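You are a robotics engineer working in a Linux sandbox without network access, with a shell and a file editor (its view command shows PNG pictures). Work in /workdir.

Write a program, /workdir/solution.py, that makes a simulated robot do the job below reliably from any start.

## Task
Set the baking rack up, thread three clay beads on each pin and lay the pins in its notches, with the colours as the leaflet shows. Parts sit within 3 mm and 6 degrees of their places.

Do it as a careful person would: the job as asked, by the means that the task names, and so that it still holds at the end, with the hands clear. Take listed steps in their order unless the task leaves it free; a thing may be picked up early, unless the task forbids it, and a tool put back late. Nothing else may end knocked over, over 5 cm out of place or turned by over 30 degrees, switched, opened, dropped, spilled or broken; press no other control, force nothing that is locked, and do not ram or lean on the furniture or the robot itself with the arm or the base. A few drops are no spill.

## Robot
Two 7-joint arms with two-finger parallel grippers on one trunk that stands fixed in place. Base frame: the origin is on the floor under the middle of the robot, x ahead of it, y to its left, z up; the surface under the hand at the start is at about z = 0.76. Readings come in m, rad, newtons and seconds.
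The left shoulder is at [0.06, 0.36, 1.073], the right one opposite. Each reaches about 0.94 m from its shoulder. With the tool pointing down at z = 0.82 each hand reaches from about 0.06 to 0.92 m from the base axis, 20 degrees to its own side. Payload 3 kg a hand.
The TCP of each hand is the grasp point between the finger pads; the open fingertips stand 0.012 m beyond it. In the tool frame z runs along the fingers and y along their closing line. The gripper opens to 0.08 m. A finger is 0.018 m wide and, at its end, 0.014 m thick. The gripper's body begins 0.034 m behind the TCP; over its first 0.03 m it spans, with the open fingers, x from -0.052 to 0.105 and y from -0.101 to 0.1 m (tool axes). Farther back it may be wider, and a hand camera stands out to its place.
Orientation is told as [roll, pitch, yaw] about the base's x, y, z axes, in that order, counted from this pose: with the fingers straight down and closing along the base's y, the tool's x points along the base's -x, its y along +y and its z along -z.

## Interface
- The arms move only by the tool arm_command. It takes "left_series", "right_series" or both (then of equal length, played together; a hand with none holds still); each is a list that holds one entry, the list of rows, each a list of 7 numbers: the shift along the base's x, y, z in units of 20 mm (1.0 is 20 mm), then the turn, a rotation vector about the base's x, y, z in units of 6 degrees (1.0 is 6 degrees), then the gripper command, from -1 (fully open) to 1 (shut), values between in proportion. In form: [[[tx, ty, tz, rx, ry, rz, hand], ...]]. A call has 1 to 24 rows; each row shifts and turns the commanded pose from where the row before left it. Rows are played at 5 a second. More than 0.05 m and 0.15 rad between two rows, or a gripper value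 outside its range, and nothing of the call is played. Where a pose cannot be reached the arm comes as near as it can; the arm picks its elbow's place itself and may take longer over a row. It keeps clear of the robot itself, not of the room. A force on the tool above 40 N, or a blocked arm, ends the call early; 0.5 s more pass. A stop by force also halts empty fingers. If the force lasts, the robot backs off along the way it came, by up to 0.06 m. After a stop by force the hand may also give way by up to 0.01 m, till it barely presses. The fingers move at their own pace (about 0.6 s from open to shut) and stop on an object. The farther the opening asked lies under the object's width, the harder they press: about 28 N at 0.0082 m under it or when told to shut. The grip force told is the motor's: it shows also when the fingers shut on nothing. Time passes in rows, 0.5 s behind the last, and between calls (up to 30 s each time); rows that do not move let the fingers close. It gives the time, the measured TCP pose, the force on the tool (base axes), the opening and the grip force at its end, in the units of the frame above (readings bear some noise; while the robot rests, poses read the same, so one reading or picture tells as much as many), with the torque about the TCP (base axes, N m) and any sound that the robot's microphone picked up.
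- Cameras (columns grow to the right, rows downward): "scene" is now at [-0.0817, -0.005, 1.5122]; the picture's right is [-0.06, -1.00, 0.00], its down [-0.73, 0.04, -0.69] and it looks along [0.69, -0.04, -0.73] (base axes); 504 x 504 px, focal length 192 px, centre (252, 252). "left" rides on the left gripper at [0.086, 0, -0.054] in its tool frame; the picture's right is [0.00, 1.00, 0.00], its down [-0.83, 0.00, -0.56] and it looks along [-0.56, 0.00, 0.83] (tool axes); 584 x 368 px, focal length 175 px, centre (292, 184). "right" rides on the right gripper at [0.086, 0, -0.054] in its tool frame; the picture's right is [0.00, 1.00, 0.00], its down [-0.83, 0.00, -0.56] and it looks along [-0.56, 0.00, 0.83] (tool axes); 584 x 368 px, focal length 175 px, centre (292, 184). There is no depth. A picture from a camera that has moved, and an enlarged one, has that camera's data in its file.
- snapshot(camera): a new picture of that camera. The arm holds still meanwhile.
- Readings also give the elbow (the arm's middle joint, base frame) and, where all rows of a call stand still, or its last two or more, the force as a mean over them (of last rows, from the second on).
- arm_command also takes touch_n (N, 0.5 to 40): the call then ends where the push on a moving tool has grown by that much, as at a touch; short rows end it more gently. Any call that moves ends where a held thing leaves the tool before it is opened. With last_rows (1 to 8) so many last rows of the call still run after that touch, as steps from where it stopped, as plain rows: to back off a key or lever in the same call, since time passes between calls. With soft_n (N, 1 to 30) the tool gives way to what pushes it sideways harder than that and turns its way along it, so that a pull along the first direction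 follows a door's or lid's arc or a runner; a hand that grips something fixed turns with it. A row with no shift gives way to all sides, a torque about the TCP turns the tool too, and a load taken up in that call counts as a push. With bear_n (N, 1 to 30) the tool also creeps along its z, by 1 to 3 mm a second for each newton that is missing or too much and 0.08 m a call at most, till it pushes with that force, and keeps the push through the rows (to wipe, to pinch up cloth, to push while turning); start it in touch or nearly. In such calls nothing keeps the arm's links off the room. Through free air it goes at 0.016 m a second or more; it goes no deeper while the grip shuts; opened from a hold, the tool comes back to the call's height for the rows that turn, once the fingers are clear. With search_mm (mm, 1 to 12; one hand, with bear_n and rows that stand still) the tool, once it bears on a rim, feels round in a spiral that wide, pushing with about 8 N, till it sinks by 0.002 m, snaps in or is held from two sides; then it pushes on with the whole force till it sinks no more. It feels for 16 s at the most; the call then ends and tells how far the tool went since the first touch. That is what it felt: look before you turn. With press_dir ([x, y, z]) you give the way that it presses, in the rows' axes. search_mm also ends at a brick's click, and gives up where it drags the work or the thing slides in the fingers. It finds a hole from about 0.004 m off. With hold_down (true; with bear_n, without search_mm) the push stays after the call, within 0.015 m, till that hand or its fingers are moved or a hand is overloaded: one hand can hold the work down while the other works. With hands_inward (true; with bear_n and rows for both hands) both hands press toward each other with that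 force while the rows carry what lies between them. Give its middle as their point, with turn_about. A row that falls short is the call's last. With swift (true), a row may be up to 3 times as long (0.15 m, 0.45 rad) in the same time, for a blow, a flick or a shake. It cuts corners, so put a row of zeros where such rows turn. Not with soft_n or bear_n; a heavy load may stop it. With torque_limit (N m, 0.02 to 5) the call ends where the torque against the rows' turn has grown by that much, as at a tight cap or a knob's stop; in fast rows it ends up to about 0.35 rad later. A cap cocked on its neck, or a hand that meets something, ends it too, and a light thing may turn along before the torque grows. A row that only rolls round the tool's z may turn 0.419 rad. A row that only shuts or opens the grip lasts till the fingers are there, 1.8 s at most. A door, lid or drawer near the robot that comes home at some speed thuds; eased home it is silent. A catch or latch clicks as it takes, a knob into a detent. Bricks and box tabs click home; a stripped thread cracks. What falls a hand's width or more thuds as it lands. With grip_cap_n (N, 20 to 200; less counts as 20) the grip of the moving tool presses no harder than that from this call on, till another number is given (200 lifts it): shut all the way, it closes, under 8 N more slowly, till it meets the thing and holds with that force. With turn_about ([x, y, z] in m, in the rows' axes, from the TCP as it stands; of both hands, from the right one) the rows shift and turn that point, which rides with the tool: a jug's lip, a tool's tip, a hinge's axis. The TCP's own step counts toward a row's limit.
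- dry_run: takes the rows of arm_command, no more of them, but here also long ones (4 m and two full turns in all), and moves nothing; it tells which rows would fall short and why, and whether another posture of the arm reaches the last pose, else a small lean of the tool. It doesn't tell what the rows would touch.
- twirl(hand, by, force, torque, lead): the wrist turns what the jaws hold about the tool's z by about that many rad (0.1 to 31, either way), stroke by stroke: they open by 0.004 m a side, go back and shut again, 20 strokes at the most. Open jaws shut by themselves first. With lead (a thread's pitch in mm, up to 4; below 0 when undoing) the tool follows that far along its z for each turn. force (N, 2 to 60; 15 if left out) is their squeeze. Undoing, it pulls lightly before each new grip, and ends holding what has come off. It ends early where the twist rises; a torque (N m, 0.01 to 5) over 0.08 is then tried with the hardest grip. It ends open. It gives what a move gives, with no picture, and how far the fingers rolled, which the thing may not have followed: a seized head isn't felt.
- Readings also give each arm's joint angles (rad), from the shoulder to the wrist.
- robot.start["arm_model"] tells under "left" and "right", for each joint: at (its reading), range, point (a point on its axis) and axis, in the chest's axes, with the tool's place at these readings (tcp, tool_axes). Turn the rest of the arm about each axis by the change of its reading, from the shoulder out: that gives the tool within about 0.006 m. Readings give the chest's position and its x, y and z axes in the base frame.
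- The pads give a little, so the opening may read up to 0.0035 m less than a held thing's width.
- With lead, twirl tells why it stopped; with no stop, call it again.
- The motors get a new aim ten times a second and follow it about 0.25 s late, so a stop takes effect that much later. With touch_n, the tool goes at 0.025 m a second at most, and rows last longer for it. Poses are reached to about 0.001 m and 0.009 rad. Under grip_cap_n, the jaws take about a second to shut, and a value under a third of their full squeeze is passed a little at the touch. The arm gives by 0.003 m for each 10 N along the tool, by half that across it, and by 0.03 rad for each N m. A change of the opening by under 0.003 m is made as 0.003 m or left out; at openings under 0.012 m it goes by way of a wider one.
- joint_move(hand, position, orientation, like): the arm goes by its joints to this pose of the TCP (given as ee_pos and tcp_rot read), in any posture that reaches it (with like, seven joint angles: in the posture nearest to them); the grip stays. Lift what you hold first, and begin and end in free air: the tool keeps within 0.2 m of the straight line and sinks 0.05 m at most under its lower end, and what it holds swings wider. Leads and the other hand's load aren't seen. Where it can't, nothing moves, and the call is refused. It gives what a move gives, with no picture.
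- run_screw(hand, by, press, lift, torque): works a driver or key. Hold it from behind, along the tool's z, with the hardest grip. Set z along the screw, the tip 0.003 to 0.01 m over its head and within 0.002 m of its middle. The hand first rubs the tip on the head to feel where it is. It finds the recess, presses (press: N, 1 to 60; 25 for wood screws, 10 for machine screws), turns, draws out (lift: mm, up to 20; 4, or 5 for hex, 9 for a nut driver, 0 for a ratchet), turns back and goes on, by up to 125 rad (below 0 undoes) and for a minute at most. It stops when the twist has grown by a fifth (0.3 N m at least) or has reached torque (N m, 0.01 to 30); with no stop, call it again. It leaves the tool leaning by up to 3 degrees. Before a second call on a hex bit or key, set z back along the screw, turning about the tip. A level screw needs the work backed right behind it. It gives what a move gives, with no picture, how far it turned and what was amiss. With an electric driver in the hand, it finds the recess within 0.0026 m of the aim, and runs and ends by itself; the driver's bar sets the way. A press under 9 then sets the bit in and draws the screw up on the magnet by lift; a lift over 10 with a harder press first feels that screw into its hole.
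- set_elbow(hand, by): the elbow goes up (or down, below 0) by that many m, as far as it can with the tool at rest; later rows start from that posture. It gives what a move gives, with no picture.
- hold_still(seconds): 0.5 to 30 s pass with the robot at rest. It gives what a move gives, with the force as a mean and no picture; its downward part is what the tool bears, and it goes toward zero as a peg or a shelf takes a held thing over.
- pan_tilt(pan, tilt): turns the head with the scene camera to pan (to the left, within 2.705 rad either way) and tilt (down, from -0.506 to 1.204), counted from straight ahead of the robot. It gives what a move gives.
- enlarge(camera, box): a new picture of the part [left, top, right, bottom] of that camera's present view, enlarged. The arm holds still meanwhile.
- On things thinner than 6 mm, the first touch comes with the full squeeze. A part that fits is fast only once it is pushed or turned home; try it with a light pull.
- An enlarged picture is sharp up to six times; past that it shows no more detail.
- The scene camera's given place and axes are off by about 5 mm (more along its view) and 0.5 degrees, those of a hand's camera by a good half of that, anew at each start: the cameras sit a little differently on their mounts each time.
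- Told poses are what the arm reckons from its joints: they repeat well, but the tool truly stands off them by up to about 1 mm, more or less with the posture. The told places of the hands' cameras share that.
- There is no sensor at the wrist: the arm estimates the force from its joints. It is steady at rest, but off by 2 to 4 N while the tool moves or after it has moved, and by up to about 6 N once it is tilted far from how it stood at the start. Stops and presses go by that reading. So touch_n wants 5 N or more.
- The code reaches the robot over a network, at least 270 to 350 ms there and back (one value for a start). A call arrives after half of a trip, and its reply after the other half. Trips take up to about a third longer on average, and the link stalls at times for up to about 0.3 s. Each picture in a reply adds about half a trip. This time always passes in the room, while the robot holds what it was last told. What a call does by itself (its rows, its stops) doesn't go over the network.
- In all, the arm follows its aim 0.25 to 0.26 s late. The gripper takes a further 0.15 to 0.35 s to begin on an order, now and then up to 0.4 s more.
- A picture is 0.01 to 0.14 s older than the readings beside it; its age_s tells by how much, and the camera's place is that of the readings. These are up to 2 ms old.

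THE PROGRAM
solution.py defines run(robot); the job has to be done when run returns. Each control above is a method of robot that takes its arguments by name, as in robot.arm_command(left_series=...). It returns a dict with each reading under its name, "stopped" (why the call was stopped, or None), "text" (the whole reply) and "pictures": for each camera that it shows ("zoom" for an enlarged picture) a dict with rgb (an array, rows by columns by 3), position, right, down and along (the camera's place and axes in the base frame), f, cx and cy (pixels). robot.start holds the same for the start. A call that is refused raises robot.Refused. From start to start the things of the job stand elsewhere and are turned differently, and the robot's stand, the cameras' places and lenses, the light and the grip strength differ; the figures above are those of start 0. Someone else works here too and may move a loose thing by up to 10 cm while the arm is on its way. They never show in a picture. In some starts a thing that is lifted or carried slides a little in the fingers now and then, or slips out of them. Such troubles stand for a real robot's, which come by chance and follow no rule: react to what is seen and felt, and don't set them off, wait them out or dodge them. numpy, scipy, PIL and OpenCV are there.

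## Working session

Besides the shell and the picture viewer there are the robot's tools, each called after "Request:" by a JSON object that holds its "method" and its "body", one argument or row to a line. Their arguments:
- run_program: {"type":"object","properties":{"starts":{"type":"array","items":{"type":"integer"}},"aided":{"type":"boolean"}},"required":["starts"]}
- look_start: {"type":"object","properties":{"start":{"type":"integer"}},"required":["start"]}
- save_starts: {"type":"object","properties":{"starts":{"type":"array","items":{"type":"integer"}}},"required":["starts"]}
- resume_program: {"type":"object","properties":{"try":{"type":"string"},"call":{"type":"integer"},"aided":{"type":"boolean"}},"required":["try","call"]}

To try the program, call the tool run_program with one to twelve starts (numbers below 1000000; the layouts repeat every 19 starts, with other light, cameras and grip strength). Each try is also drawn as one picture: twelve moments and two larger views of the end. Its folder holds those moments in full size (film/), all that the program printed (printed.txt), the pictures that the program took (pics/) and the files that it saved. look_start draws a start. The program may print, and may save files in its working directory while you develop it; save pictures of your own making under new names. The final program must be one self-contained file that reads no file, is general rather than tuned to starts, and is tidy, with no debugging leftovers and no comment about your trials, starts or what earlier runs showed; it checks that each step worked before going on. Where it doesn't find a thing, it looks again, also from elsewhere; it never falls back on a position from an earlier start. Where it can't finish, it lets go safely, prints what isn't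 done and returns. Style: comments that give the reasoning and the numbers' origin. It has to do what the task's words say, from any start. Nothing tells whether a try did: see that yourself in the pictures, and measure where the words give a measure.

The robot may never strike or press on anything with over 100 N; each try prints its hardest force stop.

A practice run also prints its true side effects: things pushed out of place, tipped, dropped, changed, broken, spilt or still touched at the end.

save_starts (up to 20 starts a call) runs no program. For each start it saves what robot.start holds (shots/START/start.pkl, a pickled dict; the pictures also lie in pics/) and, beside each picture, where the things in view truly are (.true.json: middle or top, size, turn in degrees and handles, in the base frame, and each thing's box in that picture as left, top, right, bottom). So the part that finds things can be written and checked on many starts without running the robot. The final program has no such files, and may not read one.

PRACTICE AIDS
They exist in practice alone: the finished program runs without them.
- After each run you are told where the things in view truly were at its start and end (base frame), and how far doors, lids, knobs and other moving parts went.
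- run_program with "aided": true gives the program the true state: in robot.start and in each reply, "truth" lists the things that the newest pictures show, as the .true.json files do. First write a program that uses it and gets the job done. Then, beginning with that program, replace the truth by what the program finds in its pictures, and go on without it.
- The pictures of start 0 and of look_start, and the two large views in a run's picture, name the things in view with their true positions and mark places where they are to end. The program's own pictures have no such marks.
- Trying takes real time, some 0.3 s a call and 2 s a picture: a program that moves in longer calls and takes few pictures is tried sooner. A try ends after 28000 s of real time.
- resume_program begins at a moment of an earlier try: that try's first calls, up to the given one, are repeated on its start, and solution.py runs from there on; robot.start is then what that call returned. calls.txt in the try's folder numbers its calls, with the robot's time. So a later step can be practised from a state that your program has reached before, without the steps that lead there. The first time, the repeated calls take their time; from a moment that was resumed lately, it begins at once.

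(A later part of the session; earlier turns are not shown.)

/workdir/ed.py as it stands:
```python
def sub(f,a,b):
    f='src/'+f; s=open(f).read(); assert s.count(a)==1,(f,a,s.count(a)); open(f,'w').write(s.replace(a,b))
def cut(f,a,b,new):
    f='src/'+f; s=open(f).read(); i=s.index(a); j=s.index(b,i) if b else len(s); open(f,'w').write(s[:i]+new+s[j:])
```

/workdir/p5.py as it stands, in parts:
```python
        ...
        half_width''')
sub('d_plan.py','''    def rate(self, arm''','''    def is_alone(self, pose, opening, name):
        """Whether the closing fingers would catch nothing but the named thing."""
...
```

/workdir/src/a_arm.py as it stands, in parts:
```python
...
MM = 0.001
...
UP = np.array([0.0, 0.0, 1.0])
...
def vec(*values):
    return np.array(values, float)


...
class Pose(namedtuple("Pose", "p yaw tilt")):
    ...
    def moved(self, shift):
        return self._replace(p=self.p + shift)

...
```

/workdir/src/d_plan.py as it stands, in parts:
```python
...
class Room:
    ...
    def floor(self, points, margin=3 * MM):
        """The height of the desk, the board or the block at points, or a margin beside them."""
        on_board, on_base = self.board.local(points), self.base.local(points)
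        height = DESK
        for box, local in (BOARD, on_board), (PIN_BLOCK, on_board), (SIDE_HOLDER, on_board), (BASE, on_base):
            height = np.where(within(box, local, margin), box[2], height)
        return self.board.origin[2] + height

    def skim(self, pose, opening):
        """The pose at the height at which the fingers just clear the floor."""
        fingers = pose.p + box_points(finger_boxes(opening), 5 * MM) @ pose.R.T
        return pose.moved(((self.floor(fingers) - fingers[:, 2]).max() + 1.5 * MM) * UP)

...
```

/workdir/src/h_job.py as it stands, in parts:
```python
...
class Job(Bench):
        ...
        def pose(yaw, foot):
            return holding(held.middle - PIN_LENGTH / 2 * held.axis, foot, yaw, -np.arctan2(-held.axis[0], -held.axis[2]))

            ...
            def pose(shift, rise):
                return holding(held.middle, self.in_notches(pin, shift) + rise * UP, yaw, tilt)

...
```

```bash
cd /workdir && python3 - <<'E'
from ed import *
sub('d_plan.py','''        return pose.moved(((self.floor(fingers) - fingers[:, 2]).max() + 1.5 * MM) * UP)''','''        # Along the board, what stands on it is given a wider berth than across, where the gaps are narrow.
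        return pose.moved(((self.floor(fingers, vec(3, 9) * MM) - fingers[:, 2]).max() + 1.5 * MM) * UP)''')
E
./mk.sh && cat src/a_arm.py
```

```text
import itertools
from collections import namedtuple

import cv2
import numpy as np
from scipy import ndimage
from scipy.optimize import least_squares, linear_sum_assignment
from scipy.spatial.transform import Rotation

MM = 0.001
DEG = np.pi / 180
UP = np.array([0.0, 0.0, 1.0])


class Trouble(Exception):
    """A step did not work; the caller looks again and retries."""


class NoRoute(Trouble):
    """A hand cannot get to a pose, and has not set out for it."""


def vec(*values):
    return np.array(values, float)


def unit(v):
    return v / np.linalg.norm(v, axis=-1, keepdims=True)


def turn(rotvec):
    return cv2.Rodrigues(np.asarray(rotvec, float))[0]


def turn_between(a, b):
    """Rotation vector that takes orientation a to orientation b."""
    return Rotation.from_matrix(b @ a.T).as_rotvec()


def wrap(angle, period=2 * np.pi):
    return (angle + period / 2) % period - period / 2


def heading(v):
    return float(np.arctan2(v[1], v[0]))


def level(yaw):
    return vec(np.cos(yaw), np.sin(yaw), 0)


# ---------------------------------------------------------------------------
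# Arms
# ---------------------------------------------------------------------------

TOOL_DOWN = np.diag([-1.0, 1.0, -1.0])
FULL_OPENING = 80 * MM


class Pose(namedtuple("Pose", "p yaw tilt")):
    """A tool pose whose closing line is level, which is all this job needs.

    The camera sits behind the tool and faces along yaw.  A positive tilt
    raises the camera and leans the wrist away from it.  Yaw is not wrapped,
    since it stands for a definite winding of the last joint.
    """

    @property
    def R(self):
        return turn(UP * self.yaw) @ turn(vec(0, self.tilt, 0)) @ TOOL_DOWN

    def moved(self, shift):
        return self._replace(p=self.p + shift)

    def at_height(self, z):
        return self._replace(p=vec(self.p[0], self.p[1], z))


def between(a, b, step, turn_step):
    """Poses from a (left out) to b, no farther apart than the given steps."""
    swing = np.hypot(b.yaw - a.yaw, b.tilt - a.tilt)
    n = int(max(1, np.ceil(np.linalg.norm(b.p - a.p) / step), np.ceil(swing / turn_step)))
    return [Pose(*(x + (y - x) * k / n for x, y in zip(a, b))) for k in range(1, n + 1)]


class Kinematics:
    """The arm model that the robot tells, used to judge poses before moving."""

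    def __init__(self, model, chest):
        self.rest = np.array(model["at"])
        self.low, self.high = np.array(model["range"]).T
        self.points = np.array(model["point"]) + chest
        self.axes = unit(np.array(model["axis"]))
        self.tcp = np.array(model["tcp"]) + chest
        self.tool = np.array(model["tool_axes"]).T
        self.shoulder = self.points[0]
        # Parked, the hand is high up beside its shoulder, out of the other arm's way.
        bearing = 75 * DEG * np.sign(self.shoulder[1])
        self.parked = Pose(self.shoulder + 0.33 * level(bearing) + 0.08 * UP, bearing, 0.0)

    def forward(self, q):
        R, t = np.eye(3), np.zeros(3)
        points, axes = [], []
        for point, axis, angle in zip(self.points, self.axes, q - self.rest):
            points.append(R @ point + t)
            axes.append(R @ axis)
            R = R @ turn(axis * angle)
            t = points[-1] - R @ point
        return R @ self.tcp + t, R @ self.tool, np.array(points), np.array(axes)

    def bearing(self, p):
        return heading(p - self.shoulder)

    def yaws(self, p, step, through=0.0):
        """The yaws, a step apart, to which the last joint can wind at p."""
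        sign = np.sign(self.axes[6, 2])
        low, high = sorted(self.bearing(p) + sign * vec(self.low[6], self.high[6]))
        # With the tool tilted, the other wrist joints add to that.
        first = np.ceil((low - 1 - through) / step)
        return np.arange(through + first * step, high + 1, step)

    def solve(self, pose):
        """Elbow-up joint angles for a pose, or None where there are none."""
        R = pose.R
        if np.linalg.norm(pose.p - 0.207 * R[:, 2] - self.shoulder) > 0.81:
            return None
        bearing = self.bearing(pose.p)
        q = vec(bearing * self.axes[0, 2], 0.4, 0, 1.6, 0, 1.1,
                (pose.yaw - bearing) * np.sign(self.axes[6, 2]))
        for _ in range(40):
            p, now, points, axes = self.forward(q)
            # The seventh equation keeps the upper arm untwisted: elbow up.
            miss = np.r_[pose.p - p, 0.3 * cv2.Rodrigues(R @ now.T)[0].ravel(), -0.05 * q[2]]
            if np.abs(miss[:6]).max() < 0.3 * MM:
                return q
            J = np.vstack([np.cross(axes, p - points).T, 0.3 * axes.T, 0.05 * np.eye(7)[2]])
            dq = np.linalg.solve(J.T @ J + 2e-4 * np.eye(7), J.T @ miss)
            q = q + dq * min(1, 0.5 / np.abs(dq).max())
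        return None

    def ease(self, pose):
        """How far (rad) the pose keeps all joints from their ends; below 0 out of reach."""
        # The robot keeps hand and wrist about this far from its own column, and farther from the other arm.
        mirror = vec(1, -1, 1)
        columns = np.array([self.shoulder, self.shoulder * mirror, self.parked.p * mirror])
        tool = np.array([pose.p, pose.p - 0.207 * pose.R[:, 2]])
        if (np.linalg.norm((tool[:, None] - columns)[..., :2], axis=2) < vec(0.22, 0.29, 0.29)).any():
            return -1.0
        q = self.solve(pose)
        if q is None:
            return -1.0
        room = np.minimum(q - self.low, self.high - q)
        # The arm is fully stretched with the elbow at 0.47 rad, before its stop.
        room[3] = min(q[3] - 0.47, self.high[3] - q[3])
        return float(room.min())


class Arm:
    """Moves one hand and keeps track of its commanded pose and its readings."""

    def __init__(self, robot, name, readings):
        self.robot, self.name, self.readings = robot, name, readings
        self.kinematics = Kinematics(robot.start["arm_model"][name],
                                     np.array(robot.start["chest position"]))
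        self.opening = FULL_OPENING
        self.pose = Pose(self.p, 0.0, 0.0)
        self.resync()

    @property
    def p(self):
        return np.array(self.readings[self.name + "_ee_pos"])

    @property
    def R(self):
        return Rotation.from_euler("xyz", self.readings[self.name + "_tcp_rot"]).as_matrix() @ TOOL_DOWN

    @property
    def width(self):
        return self.readings[self.name + "_gripper_width"]

    @property
    def holds(self):
        # The thinnest part, a pin, reads 3.5 mm between the pads.
        return self.opening == 0 and self.width > 1.5 * MM

    @property
    def force(self):
        return np.array(self.readings[self.name + "_wrist_force"])

    def resync(self):
        """Take the measured pose for the commanded one, as the robot does after a stop."""
        R = self.R
        yaw = self.pose.yaw + wrap(heading(R[:, 1]) - np.pi / 2 - self.pose.yaw)
        tilt = np.arctan2(-R[:, 2] @ level(yaw), -R[2, 2])
        self.pose = Pose(self.p, yaw, float(tilt))
        self.aim = self.p, R

    def rows(self, poses):
        p, R = self.aim
        hand = 1 - 2 * self.opening / FULL_OPENING
        rows = []
        for pose in poses:
            rows.append(np.r_[(pose.p - p) / 0.02, turn_between(R, pose.R) / (6 * DEG), hand].tolist())
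            p, R = pose.p, pose.R
        return {self.name + "_series": [rows]}

    def play(self, poses, **options):
        """Play one row for each pose.  Returns why the robot stopped, or None."""
        for first in range(0, len(poses), 24):
            chunk = poses[first:first + 24]
            reply = self.robot.arm_command(**self.rows(chunk), **options)
            self.readings.update(reply)
            self.pose, self.aim = chunk[-1], (chunk[-1].p, chunk[-1].R)
            if reply["stopped"]:
                self.resync()
            if self.opening == 0 and not self.holds:
                raise Trouble(f"the {self.name} hand's fingers are empty")
            if reply["stopped"]:
                return reply["stopped"]
        return None

    def path(self, goals, step, turn_step=0.13):
        poses = [self.pose]
        for goal in goals:
            poses += between(poses[-1], goal, step, turn_step)
        return poses[1:]

    def move(self, *goals, step=40 * MM, turn_step=0.13):
        """Move through free air; anything else than arriving is trouble."""
        for _ in range(3):
            # A last row that stands still lets the arm settle before it is read.
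            stopped = self.play(self.path(goals + goals[-1:], step, turn_step))
            if stopped:
                raise Trouble(f"the {self.name} hand stopped: {stopped}")
            miss = np.linalg.norm(self.p - self.pose.p)
            if miss < 3 * MM and np.linalg.norm(turn_between(self.R, self.pose.R)) < 2 * DEG:
                return
            # A long move may end a little off; after a larger miss the way on is not known to be free.
            dbg('  miss', round(miss / MM, 1), round(np.linalg.norm(turn_between(self.R, self.pose.R)) / DEG, 1))
            self.resync()
            goals = goals[-1:]
            if miss > AMPLE_GAP:
                break
        raise Trouble(f"the {self.name} hand does not reach its pose")

    def can_follow(self, goals):
        """Whether the robot, which also keeps clear of itself, can move through these poses."""
        # Near a stretched wrist the exact way matters, so the rows are as short as one call allows.
        paths = (self.path(goals, 40 * MM * stretch, 0.13 * stretch) for stretch in 1.2 ** np.arange(16))
        reply = self.robot.dry_run(**self.rows(next(path for path in paths if len(path) <= 24)))
        if "would fall short" in reply["text"]: dbg('  dry', reply["text"][:110])
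        return "would fall short" not in reply["text"]

    @property
    def twisted(self):
        """Over many moves the elbow drifts aside, while all plans count on its being up."""
        planned = self.kinematics.solve(self.pose)
        return planned is not None and np.abs(self.readings[self.name + "_joint angles"] - planned).max() > 1.0

    def swing(self, goal):
        """Go by the joints to a pose in its planned posture; the hand swings, so it has to be far from everything."""
        orientation = Rotation.from_matrix(goal.R @ TOOL_DOWN).as_euler("xyz")
        dbg('  untwist', self.name, np.round(self.readings[self.name + "_joint angles"], 1))
        try:
            self.readings.update(self.robot.joint_move(hand=self.name, position=goal.p.tolist(),
                                                       orientation=orientation.tolist(),
                                                       like=self.kinematics.solve(goal).tolist()))
        except self.robot.Refused:
            dbg('  untwist refused')
            return      # nothing has moved, and every route is checked for the posture as it is
        self.pose = goal
        self.resync()

    def climb(self, z):
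        """Go straight up toward a height as far as the arm can, however the hand is turned."""
        while self.p[2] < z - 5 * MM:
            before, hand = self.p, 1 - 2 * self.opening / FULL_OPENING
            rows = {self.name + "_series": [[[0, 0, 1, 0, 0, 0, hand]] * 2]}
            if "would fall short" in self.robot.dry_run(**rows)["text"]:
                break
            self.readings.update(self.robot.arm_command(**rows))
            if self.p[2] < before[2] + 20 * MM:
                break
        self.resync()

    def settle(self, goal):
        """Arrive more exactly: a long move ends up to 1.5 mm and half a degree off, which a short one can make good."""
        for _ in range(3):
            self.resync()
            self.move(goal, step=10 * MM, turn_step=0.05)
            if np.linalg.norm(self.p - goal.p) < 0.6 * MM and np.linalg.norm(turn_between(self.R, goal.R)) < 0.4 * DEG:
                break

    def feel(self, goal, step=2 * MM, touch=6):
        """Creep to a pose.  Returns whether the hand met something on the way."""
        return bool(self.play(self.path([goal], step, 0.02), touch_n=touch))

    def grip(self, opening):
        """Set the fingers; the rows cover their delay and their travel."""
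        self.opening = opening
        self.play([self.pose] * 2)
        return self.width
```

Request:
{"method": "run_program", "body": {
  "starts": [67,68,69,70,71,72,73,74,75,76,77,78],
  "aided": true
}}

```text
start 67: the program ran to its end; ended at 997 s after 574 calls; force stops 0; side effects: none; picture: runs/032_start67/film.png
truly, at the start (base frame, m): notched rack side middle [0.585, 0.315, 0.797], turned -90.0 degrees; notched rack side middle [0.585, 0.275, 0.797], turned -90.0 degrees; bead pin middle [0.52, 0.2, 0.835], turned -90.0 degrees; clay bead middle [0.449, -0.071, 0.779], turned 25.0 degrees; clay bead middle [0.616, -0.231, 0.779], turned 174.0 degrees; clay bead middle [0.428, 0.142, 0.779], turned -118.0 degrees; bead pin middle [0.585, 0.2, 0.835], turned -90.0 degrees; clay bead middle [0.425, 0.093, 0.779], turned 162.0 degrees; clay bead middle [0.473, -0.017, 0.779], turned -140.0 degrees; clay bead middle [0.45, -0.293, 0.77], turned 64.0 degrees; bead pin middle [0.65, 0.2, 0.835], turned -90.0 degrees; clay bead middle [0.56, -0.225, 0.779], turned -141.0 degrees; clay bead middle [0.487, 0.115, 0.779], turned 55.0 degrees; clay bead middle [0.733, -0.21, 0.77], turned 90.0 degrees; bead board middle [0.57, 0.06, 0.775], turned -90.0 degrees; baking rack base middle [0.61, 0.06, 0.776], turned -90.0 degrees
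truly, at the end (base frame, m): notched rack side middle [0.61, 0.098, 0.797], turned -90.0 degrees; notched rack side middle [0.61, 0.021, 0.797], turned -90.0 degrees; bead pin middle [0.57, 0.06, 0.809], turned 180.0 degrees; clay bead middle [0.65, 0.08, 0.809], turned 180.0 degrees; clay bead middle [0.65, 0.06, 0.809], turned 0.0 degrees; clay bead middle [0.65, 0.04, 0.809], turned 0.0 degrees; bead pin middle [0.61, 0.059, 0.809], turned -1.0 degrees; clay bead middle [0.61, 0.08, 0.809], turned -1.0 degrees; clay bead middle [0.61, 0.06, 0.809], turned -1.0 degrees; clay bead middle [0.61, 0.04, 0.809], turned -1.0 degrees; bead pin middle [0.65, 0.06, 0.809], turned 180.0 degrees; clay bead middle [0.57, 0.08, 0.809], turned 180.0 degrees; clay bead middle [0.57, 0.06, 0.809], turned 0.0 degrees; clay bead middle [0.57, 0.04, 0.809], turned 180.0 degrees
Trying again: bead 1 of the near pin is no longer as it was.
The rack is set up and all three pins lie in it.

start 68: the program ran to its end; ended at 906 s after 551 calls; force stops 0; side effects: none; picture: runs/032_start68/film.png
truly, at the start (base frame, m): notched rack side middle [0.813, 0.127, 0.797], turned -135.0 degrees; notched rack side middle [0.785, 0.099, 0.797], turned -135.0 degrees; bead pin middle [0.686, 0.092, 0.835], turned -135.0 degrees; clay bead middle [0.34, -0.169, 0.779], turned 42.0 degrees; clay bead middle [0.713, 0.012, 0.779], turned 113.0 degrees; clay bead middle [0.479, 0.001, 0.779], turned -80.0 degrees; bead pin middle [0.732, 0.046, 0.835], turned -135.0 degrees; clay bead middle [0.437, -0.202, 0.779], turned -152.0 degrees; clay bead middle [0.45, -0.035, 0.779], turned -160.0 degrees; clay bead middle [0.386, -0.076, 0.779], turned 134.0 degrees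; bead pin middle [0.778, 0.0, 0.835], turned -135.0 degrees; clay bead middle [0.373, -0.119, 0.779], turned -2.0 degrees; clay bead middle [0.438, -0.26, 0.779], turned -132.0 degrees; clay bead middle [0.54, 0.044, 0.779], turned -20.0 degrees; baking rack base middle [0.651, -0.071, 0.776], turned -135.0 degrees; bead rack leaflet middle [0.822, -0.254, 0.893], turned -139.0 degrees
truly, at the end (base frame, m): notched rack side middle [0.678, -0.043, 0.797], turned -135.0 degrees; notched rack side middle [0.623, -0.097, 0.797], turned -135.0 degrees; bead pin middle [0.622, -0.042, 0.809], turned 135.0 degrees; clay bead middle [0.692, -0.085, 0.809], turned -45.0 degrees; clay bead middle [0.678, -0.099, 0.809], turned -45.0 degrees; clay bead middle [0.664, -0.113, 0.809], turned 135.0 degrees; bead pin middle [0.65, -0.072, 0.809], turned 135.0 degrees; clay bead middle [0.664, -0.057, 0.809], turned 135.0 degrees; clay bead middle [0.65, -0.072, 0.809], turned 135.0 degrees; clay bead middle [0.636, -0.086, 0.809], turned 135.0 degrees; bead pin middle [0.678, -0.099, 0.809], turned 135.0 degrees; clay bead middle [0.636, -0.027, 0.809], turned -45.0 degrees; clay bead middle [0.622, -0.042, 0.809], turned -45.0 degrees; clay bead middle [0.608, -0.056, 0.809], turned -45.0 degrees
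The rack is set up and all three pins lie in it.

start 69: the program ran to its end; ended at 951 s after 551 calls; force stops 0; side effects: none; picture: runs/032_start69/film.png
truly, at the start (base frame, m): notched rack side middle [0.813, 0.198, 0.797], turned -135.0 degrees; notched rack side middle [0.785, 0.17, 0.797], turned -135.0 degrees; bead pin middle [0.686, 0.163, 0.835], turned -135.0 degrees; clay bead middle [0.315, -0.051, 0.77], turned 50.0 degrees; clay bead middle [0.634, 0.129, 0.779], turned -115.0 degrees; clay bead middle [0.357, -0.211, 0.77], turned -38.0 degrees; bead pin middle [0.732, 0.117, 0.835], turned -135.0 degrees; clay bead middle [0.421, -0.214, 0.77], turned 139.0 degrees; clay bead middle [0.474, 0.03, 0.779], turned 104.0 degrees; clay bead middle [0.559, 0.121, 0.779], turned -108.0 degrees; bead pin middle [0.778, 0.071, 0.835], turned -135.0 degrees; clay bead middle [0.424, 0.019, 0.779], turned -159.0 degrees; clay bead middle [0.353, -0.114, 0.779], turned 162.0 degrees; clay bead middle [0.491, -0.025, 0.779], turned -154.0 degrees; burnt clay offcut middle [0.651, -0.424, 0.766], turned -135.0 degrees; burnt clay offcut middle [0.611, -0.435, 0.764], turned -83.0 degrees
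truly, at the end (base frame, m): notched rack side middle [0.678, 0.028, 0.797], turned -135.0 degrees; notched rack side middle [0.623, -0.027, 0.797], turned -135.0 degrees; bead pin middle [0.621, 0.028, 0.809], turned 135.0 degrees; clay bead middle [0.693, -0.014, 0.809], turned 135.0 degrees; clay bead middle [0.679, -0.028, 0.809], turned 136.0 degrees; clay bead middle [0.665, -0.042, 0.809], turned -45.0 degrees; bead pin middle [0.649, 0.0, 0.809], turned 135.0 degrees; clay bead middle [0.664, 0.015, 0.809], turned 135.0 degrees; clay bead middle [0.65, 0.0, 0.809], turned 135.0 degrees; clay bead middle [0.636, -0.014, 0.809], turned 135.0 degrees; bead pin middle [0.679, -0.028, 0.809], turned 135.0 degrees; clay bead middle [0.636, 0.043, 0.809], turned 135.0 degrees; clay bead middle [0.622, 0.029, 0.809], turned 135.0 degrees; clay bead middle [0.608, 0.015, 0.809], turned 135.0 degrees; kitchen scale tare button middle [0.445, -0.805, 0.929], slid to -0.0 (shut 0.0, open 0.002)
truly, parts that move: kitchen scale tare button slides from 0 (shut) to 2 (open) mm: -0 at the start, -0 to -0 on the way, -0 at the end
The rack is set up and all three pins lie in it.

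start 70: the program ran to its end; ended at 1001 s after 588 calls; force stops 0; side effects: none; picture: runs/032_start70/film.png
truly, at the start (base frame, m): notched rack side middle [0.884, 0.198, 0.797], turned -135.0 degrees; notched rack side middle [0.856, 0.17, 0.797], turned -135.0 degrees; bead pin middle [0.757, 0.163, 0.835], turned -135.0 degrees; clay bead middle [0.791, 0.079, 0.779], turned -135.0 degrees; clay bead middle [0.609, 0.056, 0.779], turned 86.0 degrees; clay bead middle [0.617, -0.163, 0.779], turned 58.0 degrees; bead pin middle [0.803, 0.117, 0.835], turned -135.0 degrees; clay bead middle [0.631, -0.042, 0.779], turned 135.0 degrees; clay bead middle [0.574, 0.174, 0.77], turned -154.0 degrees; clay bead middle [0.528, -0.097, 0.779], turned 168.0 degrees; bead pin middle [0.849, 0.071, 0.835], turned -135.0 degrees; clay bead middle [0.588, -0.235, 0.779], turned -62.0 degrees; clay bead middle [0.548, -0.152, 0.779], turned -85.0 degrees; clay bead middle [0.437, -0.034, 0.779], turned -172.0 degrees; baking rack base middle [0.721, 0.0, 0.776], turned -135.0 degrees; bead rack leaflet middle [0.868, -0.192, 0.893], turned -135.0 degrees
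truly, at the end (base frame, m): notched rack side middle [0.749, 0.028, 0.797], turned -135.0 degrees; notched rack side middle [0.694, -0.027, 0.797], turned -135.0 degrees; bead pin middle [0.692, 0.028, 0.809], turned 135.0 degrees; clay bead middle [0.764, -0.014, 0.809], turned -45.0 degrees; clay bead middle [0.75, -0.029, 0.809], turned -45.0 degrees; clay bead middle [0.735, -0.043, 0.809], turned -45.0 degrees; bead pin middle [0.721, 0.0, 0.809], turned 134.0 degrees; clay bead middle [0.736, 0.014, 0.809], turned 134.0 degrees; clay bead middle [0.721, 0.0, 0.809], turned 134.0 degrees; clay bead middle [0.707, -0.014, 0.809], turned 134.0 degrees; bead pin middle [0.749, -0.029, 0.809], turned 135.0 degrees; clay bead middle [0.707, 0.042, 0.809], turned 135.0 degrees; clay bead middle [0.693, 0.028, 0.809], turned 135.0 degrees; clay bead middle [0.678, 0.014, 0.809], turned 135.0 degrees
The rack is set up and all three pins lie in it.

start 71: the program ran to its end; ended at 952 s after 551 calls; force stops 0; side effects: none; picture: runs/032_start71/film.png
truly, at the start (base frame, m): notched rack side middle [0.884, 0.198, 0.797], turned -135.0 degrees; notched rack side middle [0.856, 0.17, 0.797], turned -135.0 degrees; bead pin middle [0.757, 0.163, 0.835], turned -135.0 degrees; clay bead middle [0.584, -0.031, 0.779], turned -99.0 degrees; clay bead middle [0.662, 0.119, 0.779], turned 61.0 degrees; clay bead middle [0.636, 0.154, 0.779], turned 48.0 degrees; bead pin middle [0.803, 0.117, 0.835], turned -135.0 degrees; clay bead middle [0.678, 0.171, 0.779], turned -17.0 degrees; clay bead middle [0.466, -0.228, 0.77], turned -7.0 degrees; clay bead middle [0.458, -0.115, 0.779], turned -146.0 degrees; bead pin middle [0.849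, 0.071, 0.835], turned -135.0 degrees; clay bead middle [0.542, 0.032, 0.779], turned -120.0 degrees; clay bead middle [0.619, 0.048, 0.779], turned 180.0 degrees; clay bead middle [0.504, -0.278, 0.77], turned 95.0 degrees; burnt clay offcut middle [0.682, -0.435, 0.764], turned -83.0 degrees; burnt clay offcut middle [0.721, -0.424, 0.766], turned -135.0 degrees
truly, at the end (base frame, m): notched rack side middle [0.749, 0.027, 0.797], turned -135.0 degrees; notched rack side middle [0.694, -0.027, 0.797], turned -135.0 degrees; bead pin middle [0.694, 0.028, 0.809], turned 135.0 degrees; clay bead middle [0.764, -0.014, 0.809], turned -45.0 degrees; clay bead middle [0.75, -0.028, 0.809], turned -45.0 degrees; clay bead middle [0.736, -0.042, 0.809], turned -45.0 degrees; bead pin middle [0.721, 0.0, 0.809], turned 134.0 degrees; clay bead middle [0.736, 0.014, 0.809], turned 134.0 degrees; clay bead middle [0.722, 0.0, 0.809], turned -46.0 degrees; clay bead middle [0.707, -0.014, 0.809], turned 134.0 degrees; bead pin middle [0.749, -0.029, 0.809], turned 135.0 degrees; clay bead middle [0.708, 0.042, 0.809], turned 135.0 degrees; clay bead middle [0.693, 0.028, 0.809], turned 135.0 degrees; clay bead middle [0.679, 0.013, 0.809], turned 135.0 degrees
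The rack is set up and all three pins lie in it.

start 72: the program ran to its end; ended at 1143 s after 605 calls; force stops 0; side effects: none; picture: runs/032_start72/film.png
truly, at the start (base frame, m): notched rack side middle [0.635, 0.265, 0.797], turned -90.0 degrees; notched rack side middle [0.635, 0.225, 0.797], turned -90.0 degrees; bead pin middle [0.57, 0.15, 0.835], turned -90.0 degrees; clay bead middle [0.509, 0.039, 0.779], turned 156.0 degrees; clay bead middle [0.635, -0.218, 0.779], turned -15.0 degrees; clay bead middle [0.716, -0.265, 0.779], turned 29.0 degrees; bead pin middle [0.635, 0.15, 0.835], turned -90.0 degrees; clay bead middle [0.458, -0.155, 0.77], turned 7.0 degrees; clay bead middle [0.51, -0.275, 0.779], turned -24.0 degrees; clay bead middle [0.455, -0.276, 0.77], turned 91.0 degrees; bead pin middle [0.7, 0.15, 0.835], turned -90.0 degrees; clay bead middle [0.705, -0.203, 0.779], turned 61.0 degrees; clay bead middle [0.657, -0.107, 0.779], turned 172.0 degrees; clay bead middle [0.576, -0.098, 0.779], turned -43.0 degrees; bead board middle [0.62, 0.01, 0.775], turned -90.0 degrees; baking rack base middle [0.66, 0.01, 0.776], turned -90.0 degrees
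truly, at the end (base frame, m): notched rack side middle [0.66, 0.048, 0.797], turned -90.0 degrees; notched rack side middle [0.66, -0.029, 0.797], turned -90.0 degrees; bead pin middle [0.62, 0.01, 0.809], turned -180.0 degrees; clay bead middle [0.7, 0.031, 0.809], turned -1.0 degrees; clay bead middle [0.7, 0.01, 0.809], turned 179.0 degrees; clay bead middle [0.7, -0.01, 0.809], turned -1.0 degrees; bead pin middle [0.66, 0.01, 0.809], turned 180.0 degrees; clay bead middle [0.661, 0.031, 0.809], turned 180.0 degrees; clay bead middle [0.66, 0.01, 0.809], turned 180.0 degrees; clay bead middle [0.66, -0.01, 0.809], turned 180.0 degrees; bead pin middle [0.7, 0.009, 0.809], turned 179.0 degrees; clay bead middle [0.62, 0.03, 0.809], turned 0.0 degrees; clay bead middle [0.619, 0.01, 0.809], turned 0.0 degrees; clay bead middle [0.62, -0.01, 0.809], turned -180.0 degrees
The rack is set up and all three pins lie in it.

start 73: the program ran to its end; ended at 1046 s after 590 calls; force stops 0; side effects: none; picture: runs/032_start73/film.png
truly, at the start (base frame, m): notched rack side middle [0.884, 0.198, 0.797], turned -135.0 degrees; notched rack side middle [0.856, 0.17, 0.797], turned -135.0 degrees; bead pin middle [0.757, 0.163, 0.835], turned -135.0 degrees; clay bead middle [0.659, 0.185, 0.779], turned 115.0 degrees; clay bead middle [0.587, -0.011, 0.779], turned 37.0 degrees; clay bead middle [0.542, -0.037, 0.779], turned 60.0 degrees; bead pin middle [0.803, 0.117, 0.835], turned -135.0 degrees; clay bead middle [0.631, 0.052, 0.779], turned 36.0 degrees; clay bead middle [0.586, 0.097, 0.779], turned 122.0 degrees; bead pin middle [0.849, 0.071, 0.835], turned -135.0 degrees; clay bead middle [0.514, -0.135, 0.779], turned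 -5.0 degrees; clay bead middle [0.541, -0.32, 0.77], turned 120.0 degrees; clay bead middle [0.613, 0.152, 0.779], turned -22.0 degrees; bead board middle [0.693, 0.028, 0.775], turned -135.0 degrees; baking rack base middle [0.721, 0.0, 0.776], turned -135.0 degrees; bead rack leaflet middle [0.919, -0.169, 0.893], turned -136.0 degrees
truly, at the end (base frame, m): notched rack side middle [0.749, 0.027, 0.797], turned -135.0 degrees; notched rack side middle [0.694, -0.027, 0.797], turned -135.0 degrees; bead pin middle [0.692, 0.027, 0.809], turned 135.0 degrees; clay bead middle [0.764, -0.015, 0.809], turned 135.0 degrees; clay bead middle [0.75, -0.029, 0.809], turned -45.0 degrees; clay bead middle [0.736, -0.043, 0.809], turned -45.0 degrees; bead pin middle [0.721, 0.0, 0.809], turned 135.0 degrees; clay bead middle [0.736, 0.014, 0.809], turned 135.0 degrees; clay bead middle [0.722, 0.0, 0.809], turned 135.0 degrees; clay bead middle [0.707, -0.014, 0.809], turned 135.0 degrees; bead pin middle [0.749, -0.03, 0.809], turned 135.0 degrees; clay bead middle [0.707, 0.042, 0.809], turned -45.0 degrees; clay bead middle [0.693, 0.027, 0.809], turned 135.0 degrees; clay bead middle [0.678, 0.014, 0.809], turned 135.0 degrees
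The rack is set up and all three pins lie in it.

start 74: the program ran to its end; ended at 1210 s after 690 calls; force stops 0; side effects: none; picture: runs/032_start74/film.png
truly, at the start (base frame, m): notched rack side middle [0.884, 0.198, 0.797], turned -135.0 degrees; notched rack side middle [0.856, 0.17, 0.797], turned -135.0 degrees; bead pin middle [0.757, 0.163, 0.835], turned -135.0 degrees; clay bead middle [0.612, 0.029, 0.779], turned -129.0 degrees; clay bead middle [0.636, -0.091, 0.779], turned 57.0 degrees; clay bead middle [0.525, -0.081, 0.779], turned 147.0 degrees; bead pin middle [0.803, 0.117, 0.835], turned -135.0 degrees; clay bead middle [0.595, -0.241, 0.779], turned 27.0 degrees; clay bead middle [0.402, -0.072, 0.779], turned -64.0 degrees; clay bead middle [0.481, 0.044, 0.77], turned 119.0 degrees; bead pin middle [0.849, 0.071, 0.835], turned -135.0 degrees; clay bead middle [0.583, 0.147, 0.77], turned 72.0 degrees; clay bead middle [0.461, -0.147, 0.779], turned 174.0 degrees; clay bead middle [0.523, -0.146, 0.779], turned -56.0 degrees; baking rack base middle [0.721, 0.0, 0.776], turned -135.0 degrees; bead rack leaflet middle [0.938, -0.14, 0.893], turned -131.0 degrees
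truly, at the end (base frame, m): notched rack side middle [0.749, 0.027, 0.797], turned -135.0 degrees; notched rack side middle [0.694, -0.027, 0.797], turned -135.0 degrees; bead pin middle [0.692, 0.028, 0.809], turned 135.0 degrees; clay bead middle [0.763, -0.014, 0.809], turned 135.0 degrees; clay bead middle [0.749, -0.028, 0.809], turned -45.0 degrees; clay bead middle [0.735, -0.042, 0.809], turned -45.0 degrees; bead pin middle [0.721, 0.0, 0.809], turned -45.0 degrees; clay bead middle [0.735, 0.015, 0.809], turned 135.0 degrees; clay bead middle [0.721, 0.0, 0.809], turned 135.0 degrees; clay bead middle [0.707, -0.014, 0.809], turned -45.0 degrees; bead pin middle [0.749, -0.028, 0.809], turned 135.0 degrees; clay bead middle [0.707, 0.043, 0.809], turned -45.0 degrees; clay bead middle [0.693, 0.028, 0.809], turned 135.0 degrees; clay bead middle [0.679, 0.014, 0.809], turned -45.0 degrees
Trying again: the middle pin is not to be seen in the hand.
Trying again: the middle pin is not to be seen in the hand.
Trying again: the middle pin is not to be seen in the hand.
Trying again: the left hand does not reach its pose.
The rack is set up and all three pins lie in it.

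start 75: the program ran to its end; ended at 973 s after 564 calls; force stops 0; side effects: none; picture: runs/032_start75/film.png
truly, at the start (base frame, m): notched rack side middle [0.813, 0.127, 0.797], turned -135.0 degrees; notched rack side middle [0.785, 0.099, 0.797], turned -135.0 degrees; bead pin middle [0.686, 0.092, 0.835], turned -135.0 degrees; clay bead middle [0.477, -0.005, 0.779], turned 117.0 degrees; clay bead middle [0.506, 0.027, 0.779], turned -8.0 degrees; clay bead middle [0.407, -0.01, 0.77], turned 32.0 degrees; bead pin middle [0.732, 0.046, 0.835], turned -135.0 degrees; clay bead middle [0.422, -0.336, 0.77], turned -60.0 degrees; clay bead middle [0.462, -0.188, 0.779], turned 42.0 degrees; clay bead middle [0.528, -0.029, 0.779], turned -148.0 degrees; bead pin middle [0.778, 0.0, 0.835], turned -135.0 degrees; clay bead middle [0.588, 0.078, 0.779], turned 79.0 degrees; clay bead middle [0.418, -0.213, 0.779], turned -52.0 degrees; clay bead middle [0.596, -0.163, 0.779], turned -150.0 degrees; baking rack base middle [0.651, -0.071, 0.776], turned -135.0 degrees; bead rack leaflet middle [0.799, -0.273, 0.893], turned -132.0 degrees
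truly, at the end (base frame, m): notched rack side middle [0.678, -0.043, 0.797], turned -135.0 degrees; notched rack side middle [0.623, -0.098, 0.797], turned -135.0 degrees; bead pin middle [0.622, -0.043, 0.809], turned -45.0 degrees; clay bead middle [0.693, -0.085, 0.809], turned 135.0 degrees; clay bead middle [0.678, -0.099, 0.809], turned -45.0 degrees; clay bead middle [0.664, -0.113, 0.809], turned 134.0 degrees; bead pin middle [0.65, -0.071, 0.809], turned 135.0 degrees; clay bead middle [0.664, -0.057, 0.809], turned 135.0 degrees; clay bead middle [0.65, -0.072, 0.809], turned -45.0 degrees; clay bead middle [0.636, -0.086, 0.809], turned 135.0 degrees; bead pin middle [0.678, -0.1, 0.809], turned 135.0 degrees; clay bead middle [0.638, -0.027, 0.809], turned 135.0 degrees; clay bead middle [0.622, -0.043, 0.809], turned -45.0 degrees; clay bead middle [0.608, -0.057, 0.809], turned 135.0 degrees; kitchen scale tare button middle [0.445, -0.876, 0.929], slid to -0.0 (shut 0.0, open 0.002)
truly, parts that move: kitchen scale tare button slides from 0 (shut) to 2 (open) mm: -0 at the start, -0 to -0 on the way, -0 at the end
The rack is set up and all three pins lie in it.

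start 76: the program ran to its end; ended at 961 s after 556 calls; force stops 0; side effects: none; picture: runs/032_start76/film.png
truly, at the start (base frame, m): notched rack side middle [0.813, 0.198, 0.797], turned -135.0 degrees; notched rack side middle [0.785, 0.17, 0.797], turned -135.0 degrees; bead pin middle [0.686, 0.163, 0.835], turned -135.0 degrees; clay bead middle [0.407, -0.013, 0.779], turned -52.0 degrees; clay bead middle [0.459, 0.106, 0.77], turned -134.0 degrees; clay bead middle [0.573, 0.172, 0.779], turned -41.0 degrees; bead pin middle [0.732, 0.117, 0.835], turned -135.0 degrees; clay bead middle [0.513, -0.226, 0.779], turned 22.0 degrees; clay bead middle [0.39, -0.24, 0.77], turned -61.0 degrees; clay bead middle [0.43, -0.072, 0.779], turned -17.0 degrees; bead pin middle [0.778, 0.071, 0.835], turned -135.0 degrees; clay bead middle [0.51, 0.148, 0.77], turned -9.0 degrees; clay bead middle [0.598, -0.094, 0.779], turned 1.0 degrees; clay bead middle [0.527, -0.169, 0.779], turned 157.0 degrees; bead rack leaflet middle [0.814, -0.198, 0.893], turned -134.0 degrees; burnt clay offcut middle [0.651, -0.424, 0.766], turned -135.0 degrees
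truly, at the end (base frame, m): notched rack side middle [0.677, 0.027, 0.797], turned -135.0 degrees; notched rack side middle [0.623, -0.027, 0.797], turned -135.0 degrees; bead pin middle [0.621, 0.029, 0.809], turned 135.0 degrees; clay bead middle [0.693, -0.014, 0.809], turned -45.0 degrees; clay bead middle [0.679, -0.028, 0.809], turned 135.0 degrees; clay bead middle [0.665, -0.042, 0.809], turned -45.0 degrees; bead pin middle [0.65, 0.0, 0.809], turned 135.0 degrees; clay bead middle [0.665, 0.014, 0.809], turned -45.0 degrees; clay bead middle [0.65, 0.0, 0.809], turned 135.0 degrees; clay bead middle [0.636, -0.014, 0.809], turned -45.0 degrees; bead pin middle [0.678, -0.029, 0.809], turned 135.0 degrees; clay bead middle [0.636, 0.043, 0.809], turned 135.0 degrees; clay bead middle [0.622, 0.029, 0.809], turned -45.0 degrees; clay bead middle [0.608, 0.015, 0.809], turned 135.0 degrees; kitchen scale tare button middle [0.445, -0.805, 0.929], slid to -0.0 (shut 0.0, open 0.002)
truly, parts that move: kitchen scale tare button slides from 0 (shut) to 2 (open) mm: -0 at the start, -0 to -0 on the way, -0 at the end
The rack is set up and all three pins lie in it.

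start 77: the program ran to its end; ended at 998 s after 563 calls; force stops 0; side effects: none; picture: runs/032_start77/film.png
truly, at the start (base frame, m): notched rack side middle [0.635, 0.265, 0.797], turned -90.0 degrees; notched rack side middle [0.635, 0.225, 0.797], turned -90.0 degrees; bead pin middle [0.57, 0.15, 0.835], turned -90.0 degrees; clay bead middle [0.448, -0.086, 0.77], turned 68.0 degrees; clay bead middle [0.583, -0.247, 0.779], turned -13.0 degrees; clay bead middle [0.553, -0.056, 0.779], turned 36.0 degrees; bead pin middle [0.635, 0.15, 0.835], turned -90.0 degrees; clay bead middle [0.506, 0.018, 0.779], turned -9.0 degrees; clay bead middle [0.509, -0.236, 0.779], turned 46.0 degrees; clay bead middle [0.508, -0.068, 0.779], turned -38.0 degrees; bead pin middle [0.7, 0.15, 0.835], turned -90.0 degrees; clay bead middle [0.776, -0.299, 0.77], turned -49.0 degrees; clay bead middle [0.631, -0.224, 0.779], turned -76.0 degrees; clay bead middle [0.635, -0.113, 0.779], turned 73.0 degrees; baking rack base middle [0.66, 0.01, 0.776], turned -90.0 degrees; bead board middle [0.62, 0.01, 0.775], turned -90.0 degrees
truly, at the end (base frame, m): notched rack side middle [0.66, 0.048, 0.797], turned -90.0 degrees; notched rack side middle [0.66, -0.029, 0.797], turned -90.0 degrees; bead pin middle [0.62, 0.01, 0.809], turned 0.0 degrees; clay bead middle [0.701, 0.03, 0.809], turned 179.0 degrees; clay bead middle [0.7, 0.01, 0.809], turned 179.0 degrees; clay bead middle [0.7, -0.01, 0.809], turned 179.0 degrees; bead pin middle [0.66, 0.009, 0.809], turned 180.0 degrees; clay bead middle [0.661, 0.029, 0.809], turned 180.0 degrees; clay bead middle [0.66, 0.009, 0.809], turned 180.0 degrees; clay bead middle [0.66, -0.011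, 0.809], turned 180.0 degrees; bead pin middle [0.7, 0.009, 0.809], turned 179.0 degrees; clay bead middle [0.62, 0.03, 0.809], turned 180.0 degrees; clay bead middle [0.62, 0.01, 0.809], turned 0.0 degrees; clay bead middle [0.62, -0.01, 0.809], turned 180.0 degrees
The rack is set up and all three pins lie in it.

start 78: the program ran to its end; ended at 976 s after 576 calls; force stops 0; side effects: none; picture: runs/032_start78/film.png
truly, at the start (base frame, m): notched rack side middle [0.485, 0.615, 0.797], turned -90.0 degrees; notched rack side middle [0.485, 0.575, 0.797], turned -90.0 degrees; bead pin middle [0.42, 0.5, 0.835], turned -90.0 degrees; clay bead middle [0.362, 0.432, 0.779], turned 54.0 degrees; clay bead middle [0.422, 0.273, 0.779], turned 84.0 degrees; clay bead middle [0.306, 0.272, 0.77], turned 167.0 degrees; bead pin middle [0.485, 0.5, 0.835], turned -90.0 degrees; clay bead middle [0.361, 0.309, 0.779], turned 23.0 degrees; clay bead middle [0.5, 0.114, 0.779], turned -38.0 degrees; clay bead middle [0.59, 0.07, 0.779], turned 62.0 degrees; bead pin middle [0.55, 0.5, 0.835], turned -90.0 degrees; clay bead middle [0.544, 0.461, 0.779], turned 144.0 degrees; clay bead middle [0.445, 0.098, 0.779], turned -109.0 degrees; clay bead middle [0.497, 0.065, 0.779], turned 75.0 degrees; bead board middle [0.47, 0.36, 0.775], turned -90.0 degrees; baking rack base middle [0.51, 0.36, 0.776], turned -90.0 degrees
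truly, at the end (base frame, m): notched rack side middle [0.51, 0.398, 0.797], turned -90.0 degrees; notched rack side middle [0.51, 0.321, 0.797], turned -90.0 degrees; bead pin middle [0.47, 0.359, 0.809], turned 0.0 degrees; clay bead middle [0.55, 0.379, 0.809], turned 0.0 degrees; clay bead middle [0.55, 0.359, 0.809], turned 177.0 degrees; clay bead middle [0.55, 0.339, 0.809], turned -180.0 degrees; bead pin middle [0.51, 0.358, 0.809], turned 0.0 degrees; clay bead middle [0.51, 0.379, 0.809], turned 0.0 degrees; clay bead middle [0.51, 0.359, 0.809], turned 0.0 degrees; clay bead middle [0.51, 0.339, 0.809], turned -180.0 degrees; bead pin middle [0.55, 0.359, 0.809], turned 0.0 degrees; clay bead middle [0.469, 0.38, 0.809], turned -180.0 degrees; clay bead middle [0.47, 0.36, 0.809], turned 0.0 degrees; clay bead middle [0.47, 0.34, 0.809], turned 0.0 degrees
The rack is set up and all three pins lie in it.
```

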